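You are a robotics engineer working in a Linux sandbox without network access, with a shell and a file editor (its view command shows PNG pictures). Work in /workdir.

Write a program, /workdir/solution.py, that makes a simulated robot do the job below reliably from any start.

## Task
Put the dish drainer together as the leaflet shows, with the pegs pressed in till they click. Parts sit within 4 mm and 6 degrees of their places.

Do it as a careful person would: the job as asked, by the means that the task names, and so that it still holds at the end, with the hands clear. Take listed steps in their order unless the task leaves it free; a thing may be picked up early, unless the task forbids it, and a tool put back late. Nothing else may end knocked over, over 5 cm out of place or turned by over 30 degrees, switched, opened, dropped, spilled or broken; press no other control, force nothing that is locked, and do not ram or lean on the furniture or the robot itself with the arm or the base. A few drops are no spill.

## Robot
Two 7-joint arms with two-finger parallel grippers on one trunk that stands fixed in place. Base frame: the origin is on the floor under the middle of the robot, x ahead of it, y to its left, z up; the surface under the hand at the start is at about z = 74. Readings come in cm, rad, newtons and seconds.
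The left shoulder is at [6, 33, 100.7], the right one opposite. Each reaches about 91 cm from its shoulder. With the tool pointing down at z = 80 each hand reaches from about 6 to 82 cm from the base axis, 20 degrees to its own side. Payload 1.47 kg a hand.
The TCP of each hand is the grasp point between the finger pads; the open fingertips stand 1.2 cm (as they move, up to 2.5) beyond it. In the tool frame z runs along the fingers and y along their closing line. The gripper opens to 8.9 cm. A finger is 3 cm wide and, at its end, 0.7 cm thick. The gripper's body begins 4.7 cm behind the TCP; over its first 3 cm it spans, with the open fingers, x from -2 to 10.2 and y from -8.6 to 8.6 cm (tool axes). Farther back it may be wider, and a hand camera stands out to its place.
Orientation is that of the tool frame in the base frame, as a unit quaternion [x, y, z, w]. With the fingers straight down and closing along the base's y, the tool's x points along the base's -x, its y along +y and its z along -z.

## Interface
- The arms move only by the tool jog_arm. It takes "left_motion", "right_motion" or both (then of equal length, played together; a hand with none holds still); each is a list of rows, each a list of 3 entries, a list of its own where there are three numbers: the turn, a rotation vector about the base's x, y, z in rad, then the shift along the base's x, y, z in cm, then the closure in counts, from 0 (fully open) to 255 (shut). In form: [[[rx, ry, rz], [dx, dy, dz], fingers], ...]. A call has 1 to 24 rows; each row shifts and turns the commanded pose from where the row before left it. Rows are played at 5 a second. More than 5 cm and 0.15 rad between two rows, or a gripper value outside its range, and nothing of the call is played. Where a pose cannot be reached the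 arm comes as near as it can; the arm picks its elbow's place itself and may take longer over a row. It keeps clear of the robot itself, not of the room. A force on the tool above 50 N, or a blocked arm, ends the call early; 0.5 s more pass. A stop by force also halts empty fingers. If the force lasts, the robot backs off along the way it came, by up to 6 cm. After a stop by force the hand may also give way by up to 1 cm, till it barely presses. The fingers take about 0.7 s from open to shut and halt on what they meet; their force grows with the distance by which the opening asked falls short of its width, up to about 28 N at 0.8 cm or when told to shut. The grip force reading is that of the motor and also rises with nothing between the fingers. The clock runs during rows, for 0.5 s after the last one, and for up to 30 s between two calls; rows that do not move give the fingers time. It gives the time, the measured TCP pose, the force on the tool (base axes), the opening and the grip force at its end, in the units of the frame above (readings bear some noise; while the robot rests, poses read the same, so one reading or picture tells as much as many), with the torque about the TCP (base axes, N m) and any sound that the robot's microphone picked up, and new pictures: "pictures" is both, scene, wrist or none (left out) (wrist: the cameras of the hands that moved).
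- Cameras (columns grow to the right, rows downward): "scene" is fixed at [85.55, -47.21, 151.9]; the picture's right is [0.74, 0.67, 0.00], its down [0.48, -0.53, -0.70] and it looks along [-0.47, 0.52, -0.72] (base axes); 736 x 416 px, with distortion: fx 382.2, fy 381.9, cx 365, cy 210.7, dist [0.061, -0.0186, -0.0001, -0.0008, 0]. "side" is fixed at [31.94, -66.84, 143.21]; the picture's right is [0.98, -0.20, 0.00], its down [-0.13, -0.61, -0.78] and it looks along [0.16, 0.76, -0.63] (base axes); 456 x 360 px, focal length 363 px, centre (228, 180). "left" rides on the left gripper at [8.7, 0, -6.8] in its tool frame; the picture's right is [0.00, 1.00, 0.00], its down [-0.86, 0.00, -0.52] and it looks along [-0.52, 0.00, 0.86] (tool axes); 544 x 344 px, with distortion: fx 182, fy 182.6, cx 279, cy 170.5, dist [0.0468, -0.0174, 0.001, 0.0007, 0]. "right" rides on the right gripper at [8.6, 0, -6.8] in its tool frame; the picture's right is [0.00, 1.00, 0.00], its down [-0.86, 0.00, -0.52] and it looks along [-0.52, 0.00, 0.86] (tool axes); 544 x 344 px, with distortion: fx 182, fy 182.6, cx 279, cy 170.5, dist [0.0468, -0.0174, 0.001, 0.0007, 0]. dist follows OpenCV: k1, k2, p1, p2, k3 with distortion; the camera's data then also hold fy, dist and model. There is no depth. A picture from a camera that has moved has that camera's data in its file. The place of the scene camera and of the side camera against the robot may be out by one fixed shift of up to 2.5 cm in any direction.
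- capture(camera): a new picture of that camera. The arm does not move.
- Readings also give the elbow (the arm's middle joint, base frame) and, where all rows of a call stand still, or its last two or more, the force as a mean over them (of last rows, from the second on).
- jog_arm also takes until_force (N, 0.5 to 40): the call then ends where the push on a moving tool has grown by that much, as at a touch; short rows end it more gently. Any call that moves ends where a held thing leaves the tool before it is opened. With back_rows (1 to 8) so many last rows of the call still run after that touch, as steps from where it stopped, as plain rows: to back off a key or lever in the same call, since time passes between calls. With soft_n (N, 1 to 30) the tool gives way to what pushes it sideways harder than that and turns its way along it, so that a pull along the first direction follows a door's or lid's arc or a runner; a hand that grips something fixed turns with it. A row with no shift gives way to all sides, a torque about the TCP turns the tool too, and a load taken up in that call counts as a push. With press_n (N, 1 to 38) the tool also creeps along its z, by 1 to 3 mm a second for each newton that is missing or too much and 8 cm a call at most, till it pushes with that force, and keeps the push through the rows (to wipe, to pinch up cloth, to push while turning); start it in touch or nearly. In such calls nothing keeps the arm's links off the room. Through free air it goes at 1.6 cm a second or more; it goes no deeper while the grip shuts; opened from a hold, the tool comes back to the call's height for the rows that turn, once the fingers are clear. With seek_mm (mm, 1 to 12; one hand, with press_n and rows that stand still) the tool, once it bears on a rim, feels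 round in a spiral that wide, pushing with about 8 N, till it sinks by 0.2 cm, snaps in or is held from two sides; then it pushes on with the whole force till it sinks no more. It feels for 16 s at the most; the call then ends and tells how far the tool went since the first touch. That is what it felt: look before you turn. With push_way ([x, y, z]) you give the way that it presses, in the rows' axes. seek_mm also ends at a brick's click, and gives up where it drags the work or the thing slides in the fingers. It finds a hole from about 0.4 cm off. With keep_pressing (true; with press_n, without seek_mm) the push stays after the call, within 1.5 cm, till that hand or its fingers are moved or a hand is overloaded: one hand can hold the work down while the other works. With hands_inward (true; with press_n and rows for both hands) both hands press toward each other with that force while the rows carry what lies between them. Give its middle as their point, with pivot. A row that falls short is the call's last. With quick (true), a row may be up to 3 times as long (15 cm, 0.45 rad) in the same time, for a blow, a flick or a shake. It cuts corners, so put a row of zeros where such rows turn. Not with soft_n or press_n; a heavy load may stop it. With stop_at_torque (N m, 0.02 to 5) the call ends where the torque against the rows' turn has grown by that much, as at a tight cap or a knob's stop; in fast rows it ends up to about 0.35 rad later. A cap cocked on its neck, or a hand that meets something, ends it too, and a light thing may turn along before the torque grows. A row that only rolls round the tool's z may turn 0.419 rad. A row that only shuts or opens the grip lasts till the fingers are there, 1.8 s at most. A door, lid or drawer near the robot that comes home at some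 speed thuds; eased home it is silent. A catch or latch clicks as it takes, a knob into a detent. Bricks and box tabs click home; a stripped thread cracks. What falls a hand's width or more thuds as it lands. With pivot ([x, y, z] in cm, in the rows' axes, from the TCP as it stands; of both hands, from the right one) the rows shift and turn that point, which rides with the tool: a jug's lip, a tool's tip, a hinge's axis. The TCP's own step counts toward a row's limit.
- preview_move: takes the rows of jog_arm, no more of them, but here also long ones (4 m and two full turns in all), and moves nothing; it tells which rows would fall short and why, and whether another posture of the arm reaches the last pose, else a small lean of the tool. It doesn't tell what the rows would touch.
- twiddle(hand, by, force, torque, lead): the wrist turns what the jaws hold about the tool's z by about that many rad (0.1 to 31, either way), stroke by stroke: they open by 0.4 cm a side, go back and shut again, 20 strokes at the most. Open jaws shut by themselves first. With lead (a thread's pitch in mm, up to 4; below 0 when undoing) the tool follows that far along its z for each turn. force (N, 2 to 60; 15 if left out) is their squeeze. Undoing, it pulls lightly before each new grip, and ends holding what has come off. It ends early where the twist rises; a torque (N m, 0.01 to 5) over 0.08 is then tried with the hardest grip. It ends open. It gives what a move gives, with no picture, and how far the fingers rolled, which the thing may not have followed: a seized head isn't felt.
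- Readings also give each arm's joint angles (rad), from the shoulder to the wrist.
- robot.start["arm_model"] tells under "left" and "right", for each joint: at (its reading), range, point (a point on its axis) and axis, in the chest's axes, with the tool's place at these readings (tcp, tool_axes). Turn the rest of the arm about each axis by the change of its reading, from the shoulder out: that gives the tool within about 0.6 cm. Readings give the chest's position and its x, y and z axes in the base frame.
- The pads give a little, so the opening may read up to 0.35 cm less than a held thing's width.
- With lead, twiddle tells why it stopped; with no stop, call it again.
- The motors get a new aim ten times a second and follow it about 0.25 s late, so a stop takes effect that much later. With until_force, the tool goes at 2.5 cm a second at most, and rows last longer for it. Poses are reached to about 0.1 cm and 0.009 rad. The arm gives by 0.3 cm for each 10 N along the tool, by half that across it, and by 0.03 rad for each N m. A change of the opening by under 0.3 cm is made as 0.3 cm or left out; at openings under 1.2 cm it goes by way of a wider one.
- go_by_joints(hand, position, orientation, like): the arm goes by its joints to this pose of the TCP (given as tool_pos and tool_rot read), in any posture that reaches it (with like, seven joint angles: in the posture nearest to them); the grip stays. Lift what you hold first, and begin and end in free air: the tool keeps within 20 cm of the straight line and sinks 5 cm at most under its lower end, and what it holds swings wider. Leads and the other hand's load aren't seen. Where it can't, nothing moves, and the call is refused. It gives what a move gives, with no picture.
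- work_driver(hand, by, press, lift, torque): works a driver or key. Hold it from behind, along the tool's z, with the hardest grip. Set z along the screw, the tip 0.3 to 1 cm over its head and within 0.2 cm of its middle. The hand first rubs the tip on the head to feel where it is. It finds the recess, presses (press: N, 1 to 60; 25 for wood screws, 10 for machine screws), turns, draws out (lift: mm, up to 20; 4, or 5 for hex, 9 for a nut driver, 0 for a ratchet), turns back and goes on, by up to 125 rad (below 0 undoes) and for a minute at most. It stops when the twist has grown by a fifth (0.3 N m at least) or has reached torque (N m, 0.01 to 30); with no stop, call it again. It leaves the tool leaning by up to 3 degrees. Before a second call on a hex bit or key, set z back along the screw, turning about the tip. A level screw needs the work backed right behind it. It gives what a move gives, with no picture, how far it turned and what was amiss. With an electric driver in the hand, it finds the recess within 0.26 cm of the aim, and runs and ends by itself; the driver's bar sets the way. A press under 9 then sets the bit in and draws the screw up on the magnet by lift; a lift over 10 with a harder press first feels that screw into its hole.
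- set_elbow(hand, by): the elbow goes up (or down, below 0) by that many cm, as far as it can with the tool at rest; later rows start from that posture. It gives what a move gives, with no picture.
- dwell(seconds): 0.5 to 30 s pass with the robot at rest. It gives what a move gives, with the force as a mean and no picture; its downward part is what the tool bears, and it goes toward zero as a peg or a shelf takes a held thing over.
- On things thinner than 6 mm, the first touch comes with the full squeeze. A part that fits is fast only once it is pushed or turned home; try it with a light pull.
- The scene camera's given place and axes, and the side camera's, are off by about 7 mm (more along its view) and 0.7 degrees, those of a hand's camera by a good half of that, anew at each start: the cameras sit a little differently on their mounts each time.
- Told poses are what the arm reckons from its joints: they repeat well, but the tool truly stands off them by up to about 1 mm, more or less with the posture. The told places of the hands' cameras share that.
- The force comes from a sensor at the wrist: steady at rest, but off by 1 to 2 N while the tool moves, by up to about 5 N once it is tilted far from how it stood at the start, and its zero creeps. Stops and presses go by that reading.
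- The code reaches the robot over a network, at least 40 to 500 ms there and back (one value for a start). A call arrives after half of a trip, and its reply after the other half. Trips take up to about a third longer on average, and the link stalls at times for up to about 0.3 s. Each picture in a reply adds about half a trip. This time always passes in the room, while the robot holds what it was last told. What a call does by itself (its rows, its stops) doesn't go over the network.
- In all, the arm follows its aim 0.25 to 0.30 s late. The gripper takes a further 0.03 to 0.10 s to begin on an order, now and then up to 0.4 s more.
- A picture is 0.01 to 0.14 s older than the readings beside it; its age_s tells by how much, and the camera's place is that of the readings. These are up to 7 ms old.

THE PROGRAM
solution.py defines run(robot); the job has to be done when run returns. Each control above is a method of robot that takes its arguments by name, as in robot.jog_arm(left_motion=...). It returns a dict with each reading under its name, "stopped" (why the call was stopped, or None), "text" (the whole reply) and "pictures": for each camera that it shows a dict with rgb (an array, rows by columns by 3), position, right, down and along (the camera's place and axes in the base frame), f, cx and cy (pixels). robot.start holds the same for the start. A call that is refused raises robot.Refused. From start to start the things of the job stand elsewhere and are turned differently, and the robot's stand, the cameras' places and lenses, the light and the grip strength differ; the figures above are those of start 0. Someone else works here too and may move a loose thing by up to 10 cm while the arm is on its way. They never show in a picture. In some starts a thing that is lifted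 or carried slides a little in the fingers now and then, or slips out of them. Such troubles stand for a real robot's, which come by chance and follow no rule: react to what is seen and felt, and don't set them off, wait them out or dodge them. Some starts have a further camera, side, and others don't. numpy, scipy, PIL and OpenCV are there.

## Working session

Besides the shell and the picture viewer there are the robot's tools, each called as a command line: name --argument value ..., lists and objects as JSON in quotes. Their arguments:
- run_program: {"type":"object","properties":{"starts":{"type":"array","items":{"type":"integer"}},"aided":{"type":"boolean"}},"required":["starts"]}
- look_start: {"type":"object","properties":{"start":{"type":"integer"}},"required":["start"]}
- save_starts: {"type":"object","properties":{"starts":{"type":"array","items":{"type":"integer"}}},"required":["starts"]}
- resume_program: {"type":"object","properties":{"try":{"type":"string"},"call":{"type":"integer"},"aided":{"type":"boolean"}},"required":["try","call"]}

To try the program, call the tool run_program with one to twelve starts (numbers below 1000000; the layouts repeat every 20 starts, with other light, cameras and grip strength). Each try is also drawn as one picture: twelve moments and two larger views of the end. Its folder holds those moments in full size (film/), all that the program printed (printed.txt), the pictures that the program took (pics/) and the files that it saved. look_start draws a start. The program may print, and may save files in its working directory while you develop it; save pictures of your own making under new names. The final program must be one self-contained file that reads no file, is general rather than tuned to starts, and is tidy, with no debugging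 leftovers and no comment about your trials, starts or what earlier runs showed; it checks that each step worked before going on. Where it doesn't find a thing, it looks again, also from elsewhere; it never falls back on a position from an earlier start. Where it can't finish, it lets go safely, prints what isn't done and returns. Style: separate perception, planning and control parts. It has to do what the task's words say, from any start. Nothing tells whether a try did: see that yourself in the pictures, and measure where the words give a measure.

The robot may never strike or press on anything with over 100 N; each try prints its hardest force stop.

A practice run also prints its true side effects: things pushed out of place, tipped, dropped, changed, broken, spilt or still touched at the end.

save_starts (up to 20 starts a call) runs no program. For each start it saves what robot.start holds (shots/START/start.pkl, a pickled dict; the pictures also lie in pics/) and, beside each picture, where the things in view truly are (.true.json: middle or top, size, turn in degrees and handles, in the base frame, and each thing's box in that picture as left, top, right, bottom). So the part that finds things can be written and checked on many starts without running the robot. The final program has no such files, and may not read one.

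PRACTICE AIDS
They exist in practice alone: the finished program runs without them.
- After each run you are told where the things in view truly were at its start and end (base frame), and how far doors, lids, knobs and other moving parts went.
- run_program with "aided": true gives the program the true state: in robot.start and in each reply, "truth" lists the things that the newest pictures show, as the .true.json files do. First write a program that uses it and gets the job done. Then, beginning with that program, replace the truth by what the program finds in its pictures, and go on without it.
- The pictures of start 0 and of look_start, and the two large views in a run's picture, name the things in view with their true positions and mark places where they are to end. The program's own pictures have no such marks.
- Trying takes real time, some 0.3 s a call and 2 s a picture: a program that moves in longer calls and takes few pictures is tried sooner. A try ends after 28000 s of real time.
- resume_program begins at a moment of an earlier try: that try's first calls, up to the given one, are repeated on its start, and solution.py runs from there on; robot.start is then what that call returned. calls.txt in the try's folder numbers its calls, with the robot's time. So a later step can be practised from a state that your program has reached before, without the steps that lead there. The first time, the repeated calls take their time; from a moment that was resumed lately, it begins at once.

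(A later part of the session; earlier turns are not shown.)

```bash
cd /workdir; cat src/d_plan.py | head -400
```

```text
# ======================================================================================== planning

FINGERS_DOWN = frame(np.diag([1.0, -1.0, -1.0]))
STRAIGHT_ELBOW = 0.8            # the elbow joint stays bent by more than this
WRIST_ROLL_LIMIT = 2.7
TRUNK_ROOM = 21.0               # in front of the trunk, the wrist stays beyond this x
VIEW_AIM = 13.0                 # what is looked at lies this many degrees above the picture's middle


def tool_down(azimuth, lean=0.0):
    """Fingers down with the camera on the side of `azimuth`; `lean` swings the fingertips to that side."""
    return turn("z", azimuth) @ turn("y", -lean) @ FINGERS_DOWN


def looking_at(target, distance, azimuth, off):
    """The tool pose whose camera sees the target above the fingers, from `off` degrees off the vertical."""
    camera = np.asarray(target, float) + distance * (turn("z", azimuth) @ turn("y", off))[:3, 2]
    tool = tool_down(azimuth, CAMERA_LEAN - VIEW_AIM - off)
    return shift(*(camera - tool[:3, :3] @ CAMERA_IN_TOOL)) @ tool


class Kinematics:
    """One arm's joints, for judging reach and for turning the wrist the way round that it can go."""

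    def __init__(self, start, hand):
        model = start["arm_model"][hand]
        chest = frame(np.array(start["chest axes"]).T, start["chest position"])
        self.home, self.limits = np.array(model["at"]), np.array(model["range"])
        self.points, self.axes = carry(chest, model["point"]), np.array(model["axis"]) @ chest[:3, :3].T
        self.axes /= norm(self.axes, axis=1)[:, None]
        self.tool = chest @ frame(np.array(model["tool_axes"]).T, model["tcp"])
        self.shoulder = self.points[0]
        self.side = math.copysign(1, self.shoulder[1])

    def forward(self, joints):
        """The tool's pose, and a point and the direction of each joint's axis."""
        matrix, origin, points, axes = np.eye(3), np.zeros(3), [], []
        for point, axis, angle in zip(self.points, self.axes, joints - self.home):
            points.append(matrix @ point + origin)
            axes.append(matrix @ axis)
            step = rotation(axes[-1] * angle)
            matrix, origin = step @ matrix, step @ (origin - points[-1]) + points[-1]
        return frame(matrix, origin) @ self.tool, np.array(points), np.array(axes)

    def figure(self, joints, opening):
        """Points on the hand and on the arm from the elbow on."""
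        return np.r_[carry(self.forward(joints)[0], hand_cloud(opening)[::7]), self.forearm(joints)]

    def forearm(self, joints):
        points = self.forward(joints)[1]
        middles = np.r_[np.linspace(points[3], points[5], 8), (points[5:6] + points[6:7]) / 2]
        return (middles[:, None] + 6 * np.r_[np.eye(3), -np.eye(3)]).reshape(-1, 3)

    def bearing(self, point):
        return math.degrees(math.atan2(point[1] - self.shoulder[1], point[0] - self.shoulder[0]))

    def upper_arm_upright(self, point):
        """Joint angles that hold the hand high, fingers down, in the direction of a point."""
        return np.array([math.radians(self.bearing(point)) * self.axes[0][2], 0, 0, 1.7, 0, math.pi - 1.7, 0])

    def solve(self, goal):
        """Joint angles for the goal with the elbow up, or None."""
        joints = self.upper_arm_upright(goal[:3, 3]) + (0, 0.2, 0, 0.1, 0, -0.3, 0)
        pose, _, axes = self.forward(joints)
        joints[6] = math.atan2(axes[6] @ np.cross(pose[:3, 0], goal[:3, 0]), pose[:3, 0] @ goal[:3, 0])
        free = [0, 1, 3, 4, 5, 6]
        for _ in range(25):
            pose, points, axes = self.forward(joints)
            error = np.r_[goal[:3, 3] - pose[:3, 3], 30 * rotvec(goal @ inv(pose))]
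            if norm(error) < 0.03:
                joints[6] = (joints[6] + math.pi) % (2 * math.pi) - math.pi
                return joints
            jacobian = np.c_[np.cross(axes, pose[:3, 3] - points), 30 * axes].T[:, free]
            step = np.linalg.solve(jacobian.T @ jacobian + np.eye(6), jacobian.T @ error)
            joints[free] += step / max(1, abs(step).max() / 0.4)
        return None

    def near_trunk(self, joints, leeway):
        x, y, _ = self.forward(joints)[1][5]
        return x < TRUNK_ROOM - 8 * leeway and y * self.side < abs(self.shoulder[1]) - 8

    def allows(self, joints, leeway=0.0):
        return (joints is not None and joints[3] > STRAIGHT_ELBOW - leeway and joints[5] > 0.15 - leeway and not self.near_trunk(joints, leeway)
                and np.all(joints > self.limits[:, 0] + 0.1) and np.all(joints < self.limits[:, 1] - 0.1))

    def reaches(self, goal):
        return self.allows(self.solve(goal))

    def strain(self, goal, terrain=None, leeway=0.0):
        """0 for a comfortable pose, more near the arm's limits; infinite beyond them, or if the forearm meets the terrain."""
        joints = self.solve(goal)
        if not self.allows(joints, leeway) or abs(joints[6]) > WRIST_ROLL_LIMIT + leeway or terrain and terrain.lift(np.eye(4), self.forearm(joints)):
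            return math.inf
        return 2 * max(0, 1.1 - joints[3]) + max(0, abs(joints[6]) - 1.8) + max(0, 0.4 - joints[5])

    def path(self, start, joints, goal):
        """Poses along the straight line to the goal, each within one row's reach of the one before."""
        target = self.solve(goal)
        if abs(joints[2]) > math.pi / 2:        # the same posture, by way of the shoulder's other solution
            joints = np.r_[joints[0] - math.copysign(math.pi, joints[0]), -joints[1], joints[2] - math.copysign(math.pi, joints[2]), joints[3:]]

        def attitude(t):
            if target is None:
                return rotation(t * rotvec(goal @ inv(start))) @ start[:3, :3]
            return rotation((1 - t) * slack) @ self.forward(joints + t * (target - joints))[0][:3, :3]

        slack = rotvec(start @ inv(self.forward(joints)[0]))
        probes = [attitude(t) for t in np.linspace(0, 1, 21)]
        sweep = 20 * max(norm(rotvec(b @ a.T)) for a, b in zip(probes, probes[1:]))
        count = max(1, math.ceil(sweep / 0.13), math.ceil(gap(start, goal) / 4))
        return [frame(attitude(t), start[:3, 3] + t * (goal[:3, 3] - start[:3, 3]))
                for t in np.linspace(0, 1, count + 1)[1:-1]] + [goal]


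def room_for(kind, pose, obstacles):
    """The least room beside a part that is let down to `pose`."""
    half = np.array(kind.size) / 2
    column = np.array([[(-half[0], -half[1], 0.3), (half[0], half[1], 30)]])
    return box_distance(carry(inv(pose), obstacles), column).min()


class Terrain:
    """A height map of the table and of what stands on it, widened by a margin, for moves through the air."""
    ORIGIN, SHAPE = np.array([-10.0, -110.0]), (140, 220)

    def __init__(self, world, but=(), margin=3):
        points = world.obstacles(but)
        heights = np.full(self.SHAPE, world.table + max(BOARD_TOP, world.unknown))
        if world.base is not None and world.unknown <= PARTS_HEIGHT:
            heights[self.cells(carry(world.base, grid(span(-16, 16, 0.5), span(-10.5, 10.5, 0.5), (0,))))] = world.table + BASE_RIM
        np.maximum.at(heights, self.cells(points), points[:, 2])
        self.heights = ndimage.maximum_filter(heights, size=2 * margin + 1)
        self.ceiling = world.table + PARTS_HEIGHT + 1.0

    def cells(self, points):
        return tuple(np.clip(np.rint(points[:, :2] - self.ORIGIN).astype(int), 0, np.array(self.SHAPE) - 1).T)

    def lift(self, tool, body, spare=1.5):
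        """How much higher the tool has to be for `body` (points in the tool frame) to pass over everything."""
        points = carry(tool, body)
        return max(0.0, (self.heights[self.cells(points)] + spare - points[:, 2]).max())

    def hover(self, tool, body):
        return raised(tool, self.lift(tool, body))

    def cruise(self, arm, tool, body):
        """The tool raised, as far as the arm reaches, till it would pass over any part, wherever that has been put."""
        low = self.hover(tool, body)
        for rise in np.arange(self.ceiling - carry(low, body)[:, 2].min(), 0, -2.0):
            if arm.reaches(raised(low, rise)):
                return raised(low, rise)
        return low


def hand_body(opening, kind=None, part_in_tool=None):
    """Points on the hand and on what it holds, in the tool frame."""
    body = np.concatenate([grid(*box.T) for box in gripper_boxes(opening)] + [WRIST_SWEEP])
    return body if kind is None else np.r_[body, carry(part_in_tool, kind.cloud[::3])]


def route(arm, terrain, start, joints, goal, body):
    """Poses that lead from start, straight up and then over the terrain, to above the goal."""
    level = [start] + arm.path(start, joints, goal)
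    far = abs(carry(start, body) - carry(goal, body))[:, :2].max() > 6
    heights = np.array([(terrain.cruise(arm, pose, body) if far else terrain.hover(pose, body))[2, 3] for pose in level])
    for k in range(1, len(level) - 1):
        if arm.reaches(raised(level[k], min(heights[:k].max(), heights[k + 1:].max()) - level[k][2, 3])):
            heights[k] = max(heights[k], min(heights[:k].max(), heights[k + 1:].max()))
    corners = [start] + [raised(pose, z - pose[2, 3]) for pose, z in zip(level, heights)]
    poses = []
    for a, b in zip(corners, corners[1:]):
        if gap(a, b) > 0.05 or angle_between(a, b) > 0.05:
            poses += straight(a, b)
    return poses


def straight(a, b, step=4.5):
    count = max(1, math.ceil(gap(a, b) / step), math.ceil(angle_between(a, b) / 8.2))
    swing = rotvec(b @ inv(a))
    return [frame(rotation(t * swing) @ a[:3, :3], a[:3, 3] + t * (b[:3, 3] - a[:3, 3]))
            for t in np.linspace(0, 1, count + 1)[1:]]


@dataclass
class Hold:
    """A way to hold a part."""
    tool_in_part: np.ndarray
    point: np.ndarray           # of the part, between the pads
    width: float                # of the part there
    cost: float
    fitting: bool               # the part can be put into its seat when it is held so
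    head_on: bool = False       # the hand comes and goes along its fingers, and not from above

    @property
    def release(self):
        """The opening that lets go."""
        return self.width + 1.2

    def way(self, pose):
        """Along which the open hand leaves the part at `pose`."""
        _, closing, fingers = (pose @ self.tool_in_part)[:3, :3].T
        return -fingers if self.head_on else unit(UP - closing[2] * closing)

    def pivot(self, kind):
        """The frame in the part about which it can turn between the pads: y along their closing line, x along a hoop's wire."""
        across, closing, _ = self.tool_in_part[:3, :3].T
        if kind in HOOPS:
            across = unit(np.cross(closing, np.cross(np.eye(3)[0 if self.point[2] == kind.hold[2] else 2], closing)))
        return frame(np.c_[across, closing, np.cross(across, closing)], self.point)


@dataclass
class Transfer:
    arm: Kinematics
    hold: Hold
    opening: float              # of the fingers on their way to the part
    target: np.ndarray          # where the part is to go, or to be handed over
    cost: float


LEANS = (0, 10, -10, 20, -20, 30, -30, 38, -38)
HOOP_ROLLS = {20: 0.0, -20: 0.0, 30: 0.6, -30: 0.6, 10: 0.6, -10: 0.6, 0: 1.2}    # a rolled hoop shows its legs to the camera
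MOST_LEEWAY = 0.2               # also granted once a part is in the hand, which is never quite as it was planned
TIP_ROOM = 0.16                 # kept under the fingertips till they feel their way down


def seat_holds(kind):
    """The ways to hold a part for fitting it, the cheapest first."""
    found = []
    rolls = HOOP_ROLLS if kind in HOOPS else {0: 0.0}
    for side, roll, lean, (rank, depth) in itertools.product(kind.turns if kind is PEG else (0, 180), rolls, LEANS, enumerate(kind.depths)):
        point, cost = np.array(kind.hold, float), 0.3 * rank + rolls[roll] + (lean / 20) ** 2
        if kind is SPOUT:       # a finger that leans outward has to keep off the base's rim
            point[0] += 1.5 * max(0, tool_down(side, lean)[0, 2])
            cost += 0.4 * (side == 0)
        tool = shift(*point) @ turn("x", roll) @ tool_down(side, lean) @ shift(z=depth - fingertip(kind.width))
        found.append(Hold(tool, point, kind.width, cost, fitting=True))
    return sorted(found, key=lambda hold: hold.cost)


def pinch_tool(level, lean, depth, width):
    """A tool pose that leans from the frame `level`, with its pads' deepest corner `depth` past that frame's origin.

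    Also gives how far that origin lies inside the pads.
    """
    sine, cosine = abs(math.sin(math.radians(lean))), math.cos(math.radians(lean))
    inward = min(1.5, depth / (2 * sine)) if lean else 1.5
    inside = (depth - inward * sine) / cosine
    return level @ turn("y", lean) @ shift(math.copysign(1.5 - inward, lean), 0, inside - fingertip(width)), inside


def any_holds(kind, down, tips_over_floor=lambda tool, width: math.inf):
    """The ways to get hold of a part anyhow, the fingers pointing more or less along `down`; the cheapest first."""
    found = []
    for point, axis, width in kind.pinches:
        closings = [axis]
        if kind.rod:
            square = unit(np.cross(axis, down + 1e-3))
            closings = [rotation(axis * math.radians(roll)) @ square for roll in (0, 18, -18, 36, -36)]
        for closing, sign in itertools.product(closings, (1, -1)):
            slope = math.degrees(math.asin(min(1, abs(closing @ down))))
            if slope > 40:
                continue
            fingers = unit(down - (down @ closing) * closing)
            level = frame(np.c_[np.cross(sign * closing, fingers), sign * closing, fingers], point)
            for lean, depth in itertools.product((0, 15, -15, 30, -30, 45, -45, 57, -57), (1.5, 0.7)):
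                lack = TIP_ROOM + 0.01 - tips_over_floor(pinch_tool(level, lean, depth, width)[0], width)
                if depth > 1 and lack > 0.8:
                    continue
                depth -= max(0, lack) / math.cos(math.radians(slope))
                if depth < (0.3 if lean or slope > 6 else -0.06):
                    continue
                tool, inside = pinch_tool(level, lean, depth, width)
                cost = (0.5 + (lean / 25) ** 2 + (slope / 20) ** 2 + max(0, 1 - inside) + (width in (WALL, SPOUT.size[0]))
                        + 0.1 * norm(np.cross(point - kind.middle, down)))
                found += [Hold(tool, point, width, cost + 0.1 * head_on, False, head_on) for head_on in ((False, True) if lean else (True,))]
    return sorted(found, key=lambda hold: hold.cost)


def room_on_way(points, tool, opening, way, length=12.0):
    """The least distance between the points and the hand, at `tool` and on the straight way there from `length` along `way`."""
    boxes, room = gripper_boxes(opening), 2.0
    local, step = carry(inv(tool), points[norm(points - carry(tool, (0, 0, -8)), axis=1) < 24]), way @ tool[:3, :3]
    for along in np.arange(0, length + 0.1, 1.5):
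        near = local - along * step
        near = near[np.all((near > (-8.5, -11, -34)) & (near < (13, 11, 4.5)), axis=1)]
        room = min(room, box_distance(near, boxes).min(initial=room))
    return room


def between_pads(points, tool, width):
    """True if any of the points would be caught between the fingers."""
    return box_distance(carry(inv(tool), points), np.array([[(-1.5, -width / 2, -2), (1.5, width / 2, fingertip(width))]])).min() == 0


@functools.cache
def underside(opening):
    """The points of the hand that can come nearest to the table."""
    boxes = gripper_boxes(opening)
    return np.concatenate([grid(span(*x, 0.5), y, z) for x, y, z in boxes[[0, 1, 8, 9, -1]].transpose(0, 2, 1)])


def over_floor(world, tool, opening):
    """The least height of the hand over the surfaces under it."""
    points = carry(tool, underside(opening))
    return (points[:, 2] - world.floor(points, 0.4)).min()


def clearance(world, obstacles, tool, opening, way=UP):
    """The least room that the hand has at `tool` and on its way there."""
    return min(over_floor(world, tool, opening) + 0.3, room_on_way(obstacles, tool, opening, way))


def alike(kind, pose):
    """The poses in which a part looks as it does in this one."""
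    return [pose @ turn("z", angle) for angle in kind.turns]


class Planner:
    """Chooses hands, holds and places for the parts."""

    def __init__(self, world, arms):
        self.world, self.arms = world, arms
        self.setbacks, self.random = 0, np.random.default_rng(0)

    def whim(self):
        """A random cost that grows with each setback, so that a plan that has failed isn't just repeated."""
        return self.setbacks * self.random.random()

    @property
    def leeway(self):
        """By how much the margins to the joints' limits (in rad) and to other things (in cm) are cut; it grows with the setbacks."""
        return min(0.1 * self.setbacks, MOST_LEEWAY)

    def strain(self, arm, terrain, kind, pose, hold, leeway):
        tool = pose @ hold.tool_in_part
        low = arm.strain(tool, terrain, leeway)
        if low == math.inf:
            return low
        return low + arm.strain(terrain.hover(tool, hand_body(hold.width, kind, inv(hold.tool_in_part))), None, leeway)

    def holds_on(self, part):
        """The ways to get hold of a part as it lies."""
        return any_holds(part.kind, -UP @ part.pose[:3, :3],
                         lambda tool, width: min(over_floor(self.world, part.pose @ tool, width + spare) for spare in (0, 1.4)))

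    def picks(self, part, holds, ignore=()):
        """The Transfers, still without a target, that can take the part up, in the order of the holds."""
        obstacles, terrain = self.world.obstacles([part, *ignore]), Terrain(self.world, [part, *ignore])
        arms = [arm for arm in self.arms.values() if norm(part.pose[:2, 3] - arm.shoulder[:2]) < 85]
        own = carry(part.pose, part.kind.cloud)
        for hold in holds:
            tool, way, least = part.pose @ hold.tool_in_part, hold.way(part.pose), 0.25 - self.leeway if part.astray else 0.45 - 2 * self.leeway
            if (over_floor(self.world, tool, hold.width) < TIP_ROOM - 0.01 or room_on_way(obstacles, tool, hold.width, way, 0) < least
                    or between_pads(obstacles, tool, hold.width)):
                continue
            for spare in (1.4, 0.9) if hold.width == WALL else (2.4, 1.4, 0.9):
                opening = min(FULL_OPENING, hold.width + spare)
                room = clearance(self.world, obstacles, tool, opening, way)
                if room >= least and (hold.fitting or room_on_way(own, tool, opening, way) > 0.25):
                    for arm in arms:
                        cost = self.strain(arm, terrain, part.kind, part.pose, hold, self.leeway) + 0.3 * (arm.shoulder[1] * part.pose[1, 3] < 0)
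                        if cost < math.inf:
                            yield Transfer(arm, hold, opening, None, hold.cost + cost + max(0, 1 - room) + (spare < 1) + self.whim())
                    break

    def place(self, arm, terrain, obstacles, kind, target, hold, leeway=0.0):
        tool = target @ hold.tool_in_part
        room = min(clearance(self.world, obstacles, tool, hold.release, hold.way(target)),
                   clearance(self.world, obstacles, tool, hold.width))
        return self.strain(arm, terrain, kind, target, hold, leeway) + max(0, 0.8 - room) if room >= 0.3 - leeway else math.inf

    def unblocked(self, kind, targets, ignore=()):
        """The targets that no loose part is in the way of."""
        loose = self.world.part_cloud([*self.world.seated(), *ignore])
        return [target for target in targets if room_for(kind, target, loose) > 0.8]

    def best_target(self, arm, targets):
        """Of some poses, the one that the arm can best bring its load to as it holds it now, or None."""
        obstacles, terrain = self.world.obstacles(), Terrain(self.world)
        targets = self.unblocked(arm.load, targets)
        costs = [self.place(arm, terrain, obstacles, arm.load, target, arm.hold, MOST_LEEWAY) for target in targets]
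        return targets[np.argmin(costs)] if min(costs, default=math.inf) < math.inf else None

    def transfer(self, part, picks, targets, ignore=()):
        """The best of the picks that brings the part to one of the target poses, or None."""
        obstacles, terrain = self.world.obstacles([part, *ignore]), Terrain(self.world, [part, *ignore])
        targets, best = self.unblocked(part.kind, targets, [part, *ignore]), Transfer(None, None, 0, None, math.inf)
        for pick in picks if targets else ():
            if pick.hold.cost >= best.cost:
                break
            for target in targets if pick.cost < best.cost else ():
                cost = pick.cost + self.place(pick.arm, terrain, obstacles, part.kind, target, pick.hold)
                if cost < best.cost:
                    best = replace(pick, target=target, cost=cost)
        return best if best.arm else None

    def to_seat(self, part, seat, ignore=()):
        picks = self.picks(part, seat_holds(part.kind), ignore)
        return self.transfer(part, picks, alike(part.kind, self.world.base @ seat), ignore)
```

```bash
cd /workdir; sed -n 400,700p src/d_plan.py; cat dev/exp6.py
```

```text
        return self.transfer(part, picks, alike(part.kind, self.world.base @ seat), ignore)

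    def free_spots(self, kind, but=()):
        """Poses on the cup board where a part would stand free, the roomiest first."""
        world = self.world
        obstacles = np.r_[world.obstacles(but), carry(world.base @ STEPS[0][1], box_skin((-3, 9), (-7, 7), (0, 9), 1.5))]
        obstacles = obstacles[obstacles[:, 2] > world.table + BOARD_TOP + 0.3]
        reach = norm(kind.size[:2]) / 2
        spots = []
        for x, y in grid(span(-BOARD_HALF[0] + reach, BOARD_HALF[0] - reach, 2), span(-BOARD_HALF[1] + reach, BOARD_HALF[1] - reach, 2)):
            pose = world.cup_board @ shift(x, y, BOARD_TOP)
            spots.append((norm(obstacles[:, :2] - pose[:2, 3], axis=1).min() - reach, pose))
        chosen = []
        for room, pose in sorted(spots, key=lambda spot: -spot[0]):
            if room > 1.0 and all(gap(pose, other) > 4.5 for other in chosen):
                chosen.append(pose)
        return chosen[:6]

    def any_picks(self, part, ignore=()):
        holds = sorted(self.holds_on(part) + (seat_holds(part.kind) if tilt_of(part.pose) < 30 else []), key=lambda hold: hold.cost)
        return self.picks(part, holds, ignore)

    def resting_poses(self, kind, pose, spot):
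        """Poses on a free spot for a part that is in `pose` now: upright if it nearly is, else in the same attitude."""
        attitude = np.eye(4) if kind in (CUP, SPOUT) and tilt_of(pose) < 30 else frame(pose[:3, :3])
        points = carry(attitude, kind.cloud)
        resting = shift(*-points.mean(axis=0)[:2], -points[:, 2].min()) @ attitude
        return [spot @ turn("z", angle) @ resting for angle in range(0, 360, 45)]

    def aside(self, part, then):
        """A Transfer of the part to a free spot, after which the plan `then()` can be made; or None."""
        old, picks = part.pose, list(itertools.islice(self.any_picks(part), 16))
        for spot in self.free_spots(part.kind, [part]) if picks else ():
            moves = []
            for target in self.resting_poses(part.kind, old, spot):
                move = self.transfer(part, picks, [target])
                if move:
                    part.pose = move.target
                    follow = then()
                    part.pose = old
                    moves += [(move.cost + 2 * follow.cost, move)] if follow else []
            if moves:
                return min(moves, key=lambda entry: entry[0])[1]
        return None

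    def make_way(self, part, seat):
        """For a part that can't go to its seat: (part to set aside, its Transfer), or None."""
        others = [other for other in self.world.parts if other.seat is None and not other.in_holder and other is not part]
        plan = self.to_other_hand if part.astray else self.to_seat

        def first_pick(ignore=()):
            return next(self.any_picks(part, ignore), None)

        options = [(other, lambda: plan(part, seat)) for other in others if plan(part, seat, [other])]
        if not part.in_holder and not part.astray:
            options.append((part, lambda: plan(part, seat)))
            if not first_pick():
                options += [(other, first_pick) for other in others if first_pick([other])]
            elif not plan(part, seat, others):
                options.append((part, lambda: plan(part, seat, others)))
        for moved, then in options:
            move = self.aside(moved, then)
            if move:
                return moved, move
        return None

    def slots(self, kind):
        """The poses in which a hoop or the divider can be put back on its board."""
        return [pose for kinds, slot in self.world.empty_holders() if kind in kinds and kind is not PEG for pose in alike(kind, slot)]

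    def dig_out(self, part):
        """If fitted parts keep the hands from a fallen one: (the one that was fitted last, its Transfer back to its board). Else None."""
        fitted = [other for other in self.world.seated() if other.kind not in (SPOUT, PEG)]
        if next(self.any_picks(part), None) or not next(self.any_picks(part, fitted), None):
            return None
        for other in (other for other in reversed(fitted) if other.kind is fitted[-1].kind):
            move = (self.aside(other, lambda: self.to_seat(other, other.seat)) if other.kind is CUP
                    else self.transfer(other, self.picks(other, seat_holds(other.kind)), self.slots(other.kind)))
            if move:
                return other, move
        return None

    def clear_base(self, kind):
        """The next move that gets a fallen part out of the base while a part of another kind is due, or None."""
        for part in self.world.parts:
            if part.astray and part.kind is not kind and np.all(abs(carry(inv(self.world.base), part.centre)[:2]) < BASE_HALF):
                move = self.aside(part, lambda: next(self.any_picks(part), None))
                return (part, move) if move else self.dig_out(part)
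        return None

    def fitting_holds(self, arm, kind, seat, ignore=()):
        """Some of the cheapest holds with which the arm can put a part into the seat."""
        obstacles, terrain = self.world.obstacles(ignore), Terrain(self.world, ignore)
        targets, found = self.unblocked(kind, alike(kind, self.world.base @ seat), ignore), []
        for hold in seat_holds(kind):
            costs = (self.place(arm, terrain, obstacles, kind, target, hold) for target in targets)
            cost = next((cost for cost in costs if cost < math.inf), None)
            if cost is not None:
                found.append(replace(hold, cost=hold.cost + cost))
            if len(found) == 24:
                break
        return found

    def meeting(self, giver, given, kind, holds):
        """The Transfer by which the other arm takes a part out of the giver's hand with one of the holds, or None."""
        taker, terrain, moves = giver.other, Terrain(self.world), []
        for hold, room in itertools.islice(open_beside(given, kind, holds), 5):
            costs = [(giver.strain(pose @ given.tool_in_part) + cost, pose) for pose, cost in meeting_poses(terrain, giver, given, hold, kind)]
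            for cost, pose in costs:
                tool = pose @ hold.tool_in_part
                cost += taker.strain(tool) + taker.strain(tool @ shift(z=-HAND_OVER_WAY)) + self.whim() if cost < math.inf else 0
                moves.append(Transfer(taker, hold, min(FULL_OPENING, hold.width + 2.4), pose, cost + hold.cost + max(0, 1.5 - room)))
        return min((move for move in moves if move.cost < math.inf), key=lambda move: move.cost, default=None)

    def hand_over(self, giver, given, kind, fitting):
        """The meeting after which the taker can fit the part; else one after which the giver can take it back and fit it.

        `fitting` gives each arm's fitting holds.
        """
        move = self.meeting(giver, given, kind, fitting[giver.other])
        if move is None and fitting[giver]:
            sides = np.r_[np.eye(3), -np.eye(3)]
            holds = [hold for down in sides[sides @ given.tool_in_part[:3, 2] < 0.4] for hold in any_holds(kind, down) if hold.head_on and hold.cost < 4]
            holds = (hold for hold, _ in open_beside(given, kind, sorted(holds, key=lambda hold: hold.cost))
                     if next(open_beside(hold, kind, fitting[giver]), None))
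            move = self.meeting(giver, given, kind, holds)
            return move and replace(move, cost=move.cost + 3)
        return move

    def to_other_hand(self, part, seat, ignore=()):
        """The best pick after which the part can get to its seat by way of the other hand, or None."""
        fitting = {arm: self.fitting_holds(arm, part.kind, seat, [part, *ignore]) for arm in self.arms.values()}
        picks = list(itertools.islice(self.any_picks(part, ignore), 60)) if any(fitting.values()) else []
        picks.sort(key=lambda pick: pick.cost + 3 * (next(open_beside(pick.hold, part.kind, fitting[pick.arm.other]), None) is None))
        moves = (replace(pick, cost=pick.cost + meeting.cost) for pick in picks[:12]
                 for meeting in [self.hand_over(pick.arm, pick.hold, part.kind, fitting)] if meeting)
        return min(itertools.islice(moves, 4), key=lambda move: move.cost, default=None)

    def next_move(self, kind, seat):
        """The part to take up next for the seat, and its Transfer; that has a target only if the part is just set aside.

        Parts that have fallen come first. None if nothing helps.
        """
        parts = self.world.loose(kind)
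        fallen, standing = [part for part in parts if part.astray], [part for part in parts if not part.astray]

        def onward(plan):
            return lambda part: (move := plan(part, seat)) and (part, replace(move, target=None))

        for group, plan in (([kind], self.clear_base), (fallen, onward(self.to_seat)), (fallen, onward(self.to_other_hand)), (fallen, self.dig_out),
                            (standing, onward(self.to_seat)), (parts, lambda part: self.make_way(part, seat)), (standing, onward(self.to_other_hand))):
            moves = [move for move in map(plan, group) if move]
            if moves:
                return min(moves, key=lambda move: move[1].cost)
        return None

    def resting_place(self, arm):
        """A pose on a free spot where the arm can put its load down, or None."""
        pose = arm.pose @ arm.held
        slot = self.best_target(arm, self.slots(arm.load)) if arm.hold.fitting else None
        if slot is not None:
            return slot
        return self.best_target(arm, [target for spot in self.free_spots(arm.load) for target in self.resting_poses(arm.load, pose, spot)])

    def way_out(self, part, hold):
        """The shift by which a part in the fingers gets out from under other parts, so that it can be lifted."""
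        others, obstacles = self.world.part_cloud([part]), cKDTree(self.world.obstacles([part]))
        points, tool = carry(part.pose, part.kind.cloud), part.pose @ hold.tool_in_part

        def covered(step):
            rise = (points + step)[:, None] + span(1, PARTS_HEIGHT, 0.4)[:, None] * UP
            return distances(others, rise.reshape(-1, 3)).min() < 0.4

        if not covered(np.zeros(3)):
            return np.zeros(3)
        steps = [length * unit(ray + rise * UP) for length in range(2, 14) for rise in (0.15, 0.4, 0.8) for ray in ring(1, 0, 24)]
        for step in steps:
            touches = sum((obstacles.query(points + share * step)[0] < 0.3).sum() for share in span(1 / norm(step), 1, 0.5 / norm(step)))
            if not touches and not covered(step) and room_on_way(obstacles.data, tool, hold.width, unit(step), norm(step)) > 0.2:
                return step
        return np.zeros(3)


HAND_OVER_WAY = 13.0


def open_beside(given, kind, holds, least=0.5):
    """(hold, room) for those of the holds that a second hand can take while the first keeps the hold `given`."""
    giver = carry(given.tool_in_part, hand_cloud(given.release))
    for hold in holds:
        tool, opening = hold.tool_in_part, min(FULL_OPENING, hold.width + 2.4)
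        if tool[:3, 2] @ given.tool_in_part[:3, 2] < 0.45:
            room = room_on_way(giver, tool, opening, -tool[:3, 2], 6)
            if room > least and (hold.fitting or room_on_way(kind.cloud, tool, opening, -tool[:3, 2], 6) > 0.4):
                yield hold, room


def meeting_poses(terrain, giver, given, taken, kind):
    """(pose, cost) for a part between the two hands, each pointing at it from its own side."""
    a, b = given.tool_in_part[:3, 2], taken.tool_in_part[:3, 2]
    across = unit(a - b)
    down = unit(a + b + 1e-3 * np.cross(across, (0.5, 0.6, 0.7)))
    axes = np.c_[np.cross(across * giver.side, down), -across * giver.side, -down]
    middle = (given.point + taken.point) / 2
    body = np.r_[kind.cloud[::3], carry(given.tool_in_part, hand_body(given.width)), carry(taken.tool_in_part, hand_body(taken.width)),
                 carry(taken.tool_in_part @ shift(z=-HAND_OVER_WAY), WRIST_SWEEP)]
    for pitch, roll, yaw in itertools.product(range(-90, 91, 30) if a @ b < -0.8 else (0, -30, -60), (0, 25, -25), (0, 25, -25)):
        pose = shift(46, 0, terrain.ceiling + 3) @ turn("z", yaw) @ turn("x", roll) @ turn("y", pitch) @ frame(axes.T) @ shift(*-middle)
        yield terrain.hover(pose, body), (abs(roll) + abs(yaw)) / 80 + abs(pitch) / 200


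def viewpoint(arm, terrain, body, target, distance, side, slant):
    """A reachable tool pose from which the camera sees the target from about that side, or None."""
    for off in (slant, slant - 12, slant + 12, slant - 24, slant - 36, slant - 48):
        for extra in (0, 3, 6, 10):
            tool = looking_at(target, distance + extra, arm.bearing(target) + side, off)
            if terrain.lift(tool, body) == 0:
                if arm.strain(tool) < 0.8:
                    return tool
                break
    return None


def viewpoints(arm, terrain, body, targets, distance, count, slants, sides=range(-135, 136, 15)):
    """Up to `count` viewpoints on well spread sides; they take turns at the targets and the slants."""
    sides = [side for side in sides if viewpoint(arm, terrain, body, targets[0], distance, side, slants[0]) is not None]
    picks = sorted(set(np.rint(np.linspace(0, len(sides) - 1, count)).astype(int))) if sides else []
    poses = [viewpoint(arm, terrain, body, targets[n % len(targets)], distance, sides[k], slants[n % len(slants)])
             for n, k in enumerate(picks)]
    return [pose for pose in poses if pose is not None]


def view_of_base(arm, terrain, body, base, tool):
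    """A pose, turned like `tool` and as near the base's best view as the arm gets, from which to measure the base."""
    sight = (tool @ turn("y", VIEW_AIM - CAMERA_LEAN))[:3, 2]
    best = carry(base, (0, 0, BASE_RIM)) - 23 * sight - carry(tool, CAMERA_IN_TOOL)
    for share in (0.7, 0.4, 0):
        pose = terrain.hover(shift(*(share * best[:2]), max(best[2], 3)) @ tool, body)
        if arm.strain(pose) < math.inf:
            return pose
    return terrain.hover(tool, body)


def showing_height(kind):
    """How high over its seat a part is held to be measured; a low hoop has to show above the tall ones."""
    return 8.0 if kind is LOW_HOOP else kind.entry + 1.5


def taking_views(taker, giver, terrain, pose, hold):
    """Poses from which the taker looks at the part at `pose` in the giver's hand; the last is where it sets out to take it."""
    busy = np.r_[giver.figure(giver.joints, giver.opening), carry(pose, giver.load.cloud)]
    tool = pose @ hold.tool_in_part
    swung = [tool @ turn(axis, angle) @ shift(z=-HAND_OVER_WAY) for axis, angle in (("x", 28), ("y", 20), ("x", -28), ("y", -20))]
    usable = [view for view in swung if taker.strain(view) < 2 and terrain.lift(view, taker.body) == 0
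              and room_on_way(busy, view, FULL_OPENING, UP, 0) >= 2]
    return usable[:3] + [tool @ shift(z=-HAND_OVER_WAY)]


def watching(watcher, terrain, worker, point):
    """A pose from which the watcher sees what the worker holds at `point` along the closing line, clear of the worker; or None."""
    busy, body = worker.figure(worker.joints, worker.opening), watcher.body
    closing, options = worker.pose[:3, 1], []
    for azimuth, off, distance in itertools.product(range(0, 360, 20), (55, 40, -40, -55), (27, 33)):
        tool = looking_at(point, distance, azimuth, off)
        squareness = abs(unit(carry(tool, CAMERA_IN_TOOL) - point) @ closing)
        if squareness > 0.35 and terrain.lift(tool, body) == 0:
            options.append((watcher.strain(tool) + 3 * (1 - squareness) + distance / 15, tool))
    for cost, tool in sorted(options, key=lambda option: option[0]):
        if cost == math.inf:
            break
        way = [watcher.solve(pose) for pose in watcher.path(watcher.pose, watcher.joints, tool)[::-2]]
        if all(joints is None or distances(watcher.figure(joints, watcher.opening), busy).min() > 6 for joints in way):
            return tool
    return None


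def gripped(hold, seen):
    """The hold as it is once the pads have centred the part, seen at `seen` in the tool frame, and turned it square to themselves."""
    planned = inv(hold.tool_in_part)
    matrix = rotation((0, rotvec(seen @ inv(planned))[1], 0)) @ planned[:3, :3]
    return replace(hold, tool_in_part=inv(frame(matrix, carry(seen, hold.point) * (1, 0, 1) - matrix @ hold.point)))

def run(robot):
    job=Job(robot); D['echo']=True
    arm=job.arms['right']; home=arm.pose
    def truth():
        arm.look(); t=[t for t in D['truth'] if 'divider' in t['name']][0]; return np.array(t['centre']),t['yaw'],t['tilt']
    c0,y0,_=truth(); dbg(c0,y0,home[:3,3],arm.opening)
    def close(op,rows=1):
        goal=int(np.clip(round(SHUT*(1-op/FULL_OPENING)),0,SHUT))
        for k in np.linspace(arm.closure,goal,rows+1)[1:]:
            arm.closure=int(k); arm.wait()
    home=shift(*((c0-home[:3,3])*(1,1,0)))@shift(*(home[:3,0]*1.5))@home
    for spare,short,extra in [(2.4,.3,0),(1.2,.3,0),(1.2,.3,.3),(2.4,.5,0),(1.2,.5,0),(2.4,.2,0),(2.4,.8,0),(2.4,.3,.3),(.8,.3,0),(2.4,4,0),(2.4,4,.4)]:
        c,y,_=truth()
        goal=shift(*c[:2],0)@turn('z',(y-y0+90)%180-90)@shift(*-c0[:2],0)@home
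        arm.open_to(4.76+spare); arm.settle(raised(goal,.5))
        arm.feel_down(2.0,step=.1); z=arm.pose[2,3]; f0=arm.reading('contact_force')
        if extra: arm.slide(-extra*UP)
        close(4.76-short); o=arm.opening; f=arm.reading('contact_force'); g=arm.reading('gripper_force')
        if o<4.7: dbg(spare,short,extra,'MISS',z,o,f0,f,g)
        else:
            arm.slide(3*UP,.7); c1=truth(); o1=arm.opening
            arm.slide((0,4,0)); arm.slide((0,-4,0)); c2=truth()
            dbg(spare,short,extra,z,o,f0,f,g,'lift',o1,round(arm.pose[2,3]-z-(c1[0][2]-75.05),2),c1[2],round(c2[0][2]-c1[0][2],2))
            arm.feel_down(3.2,step=.3)
        arm.open_to(7.2); arm.slide((home[2,3]+1-arm.pose[2,3])*UP)
```

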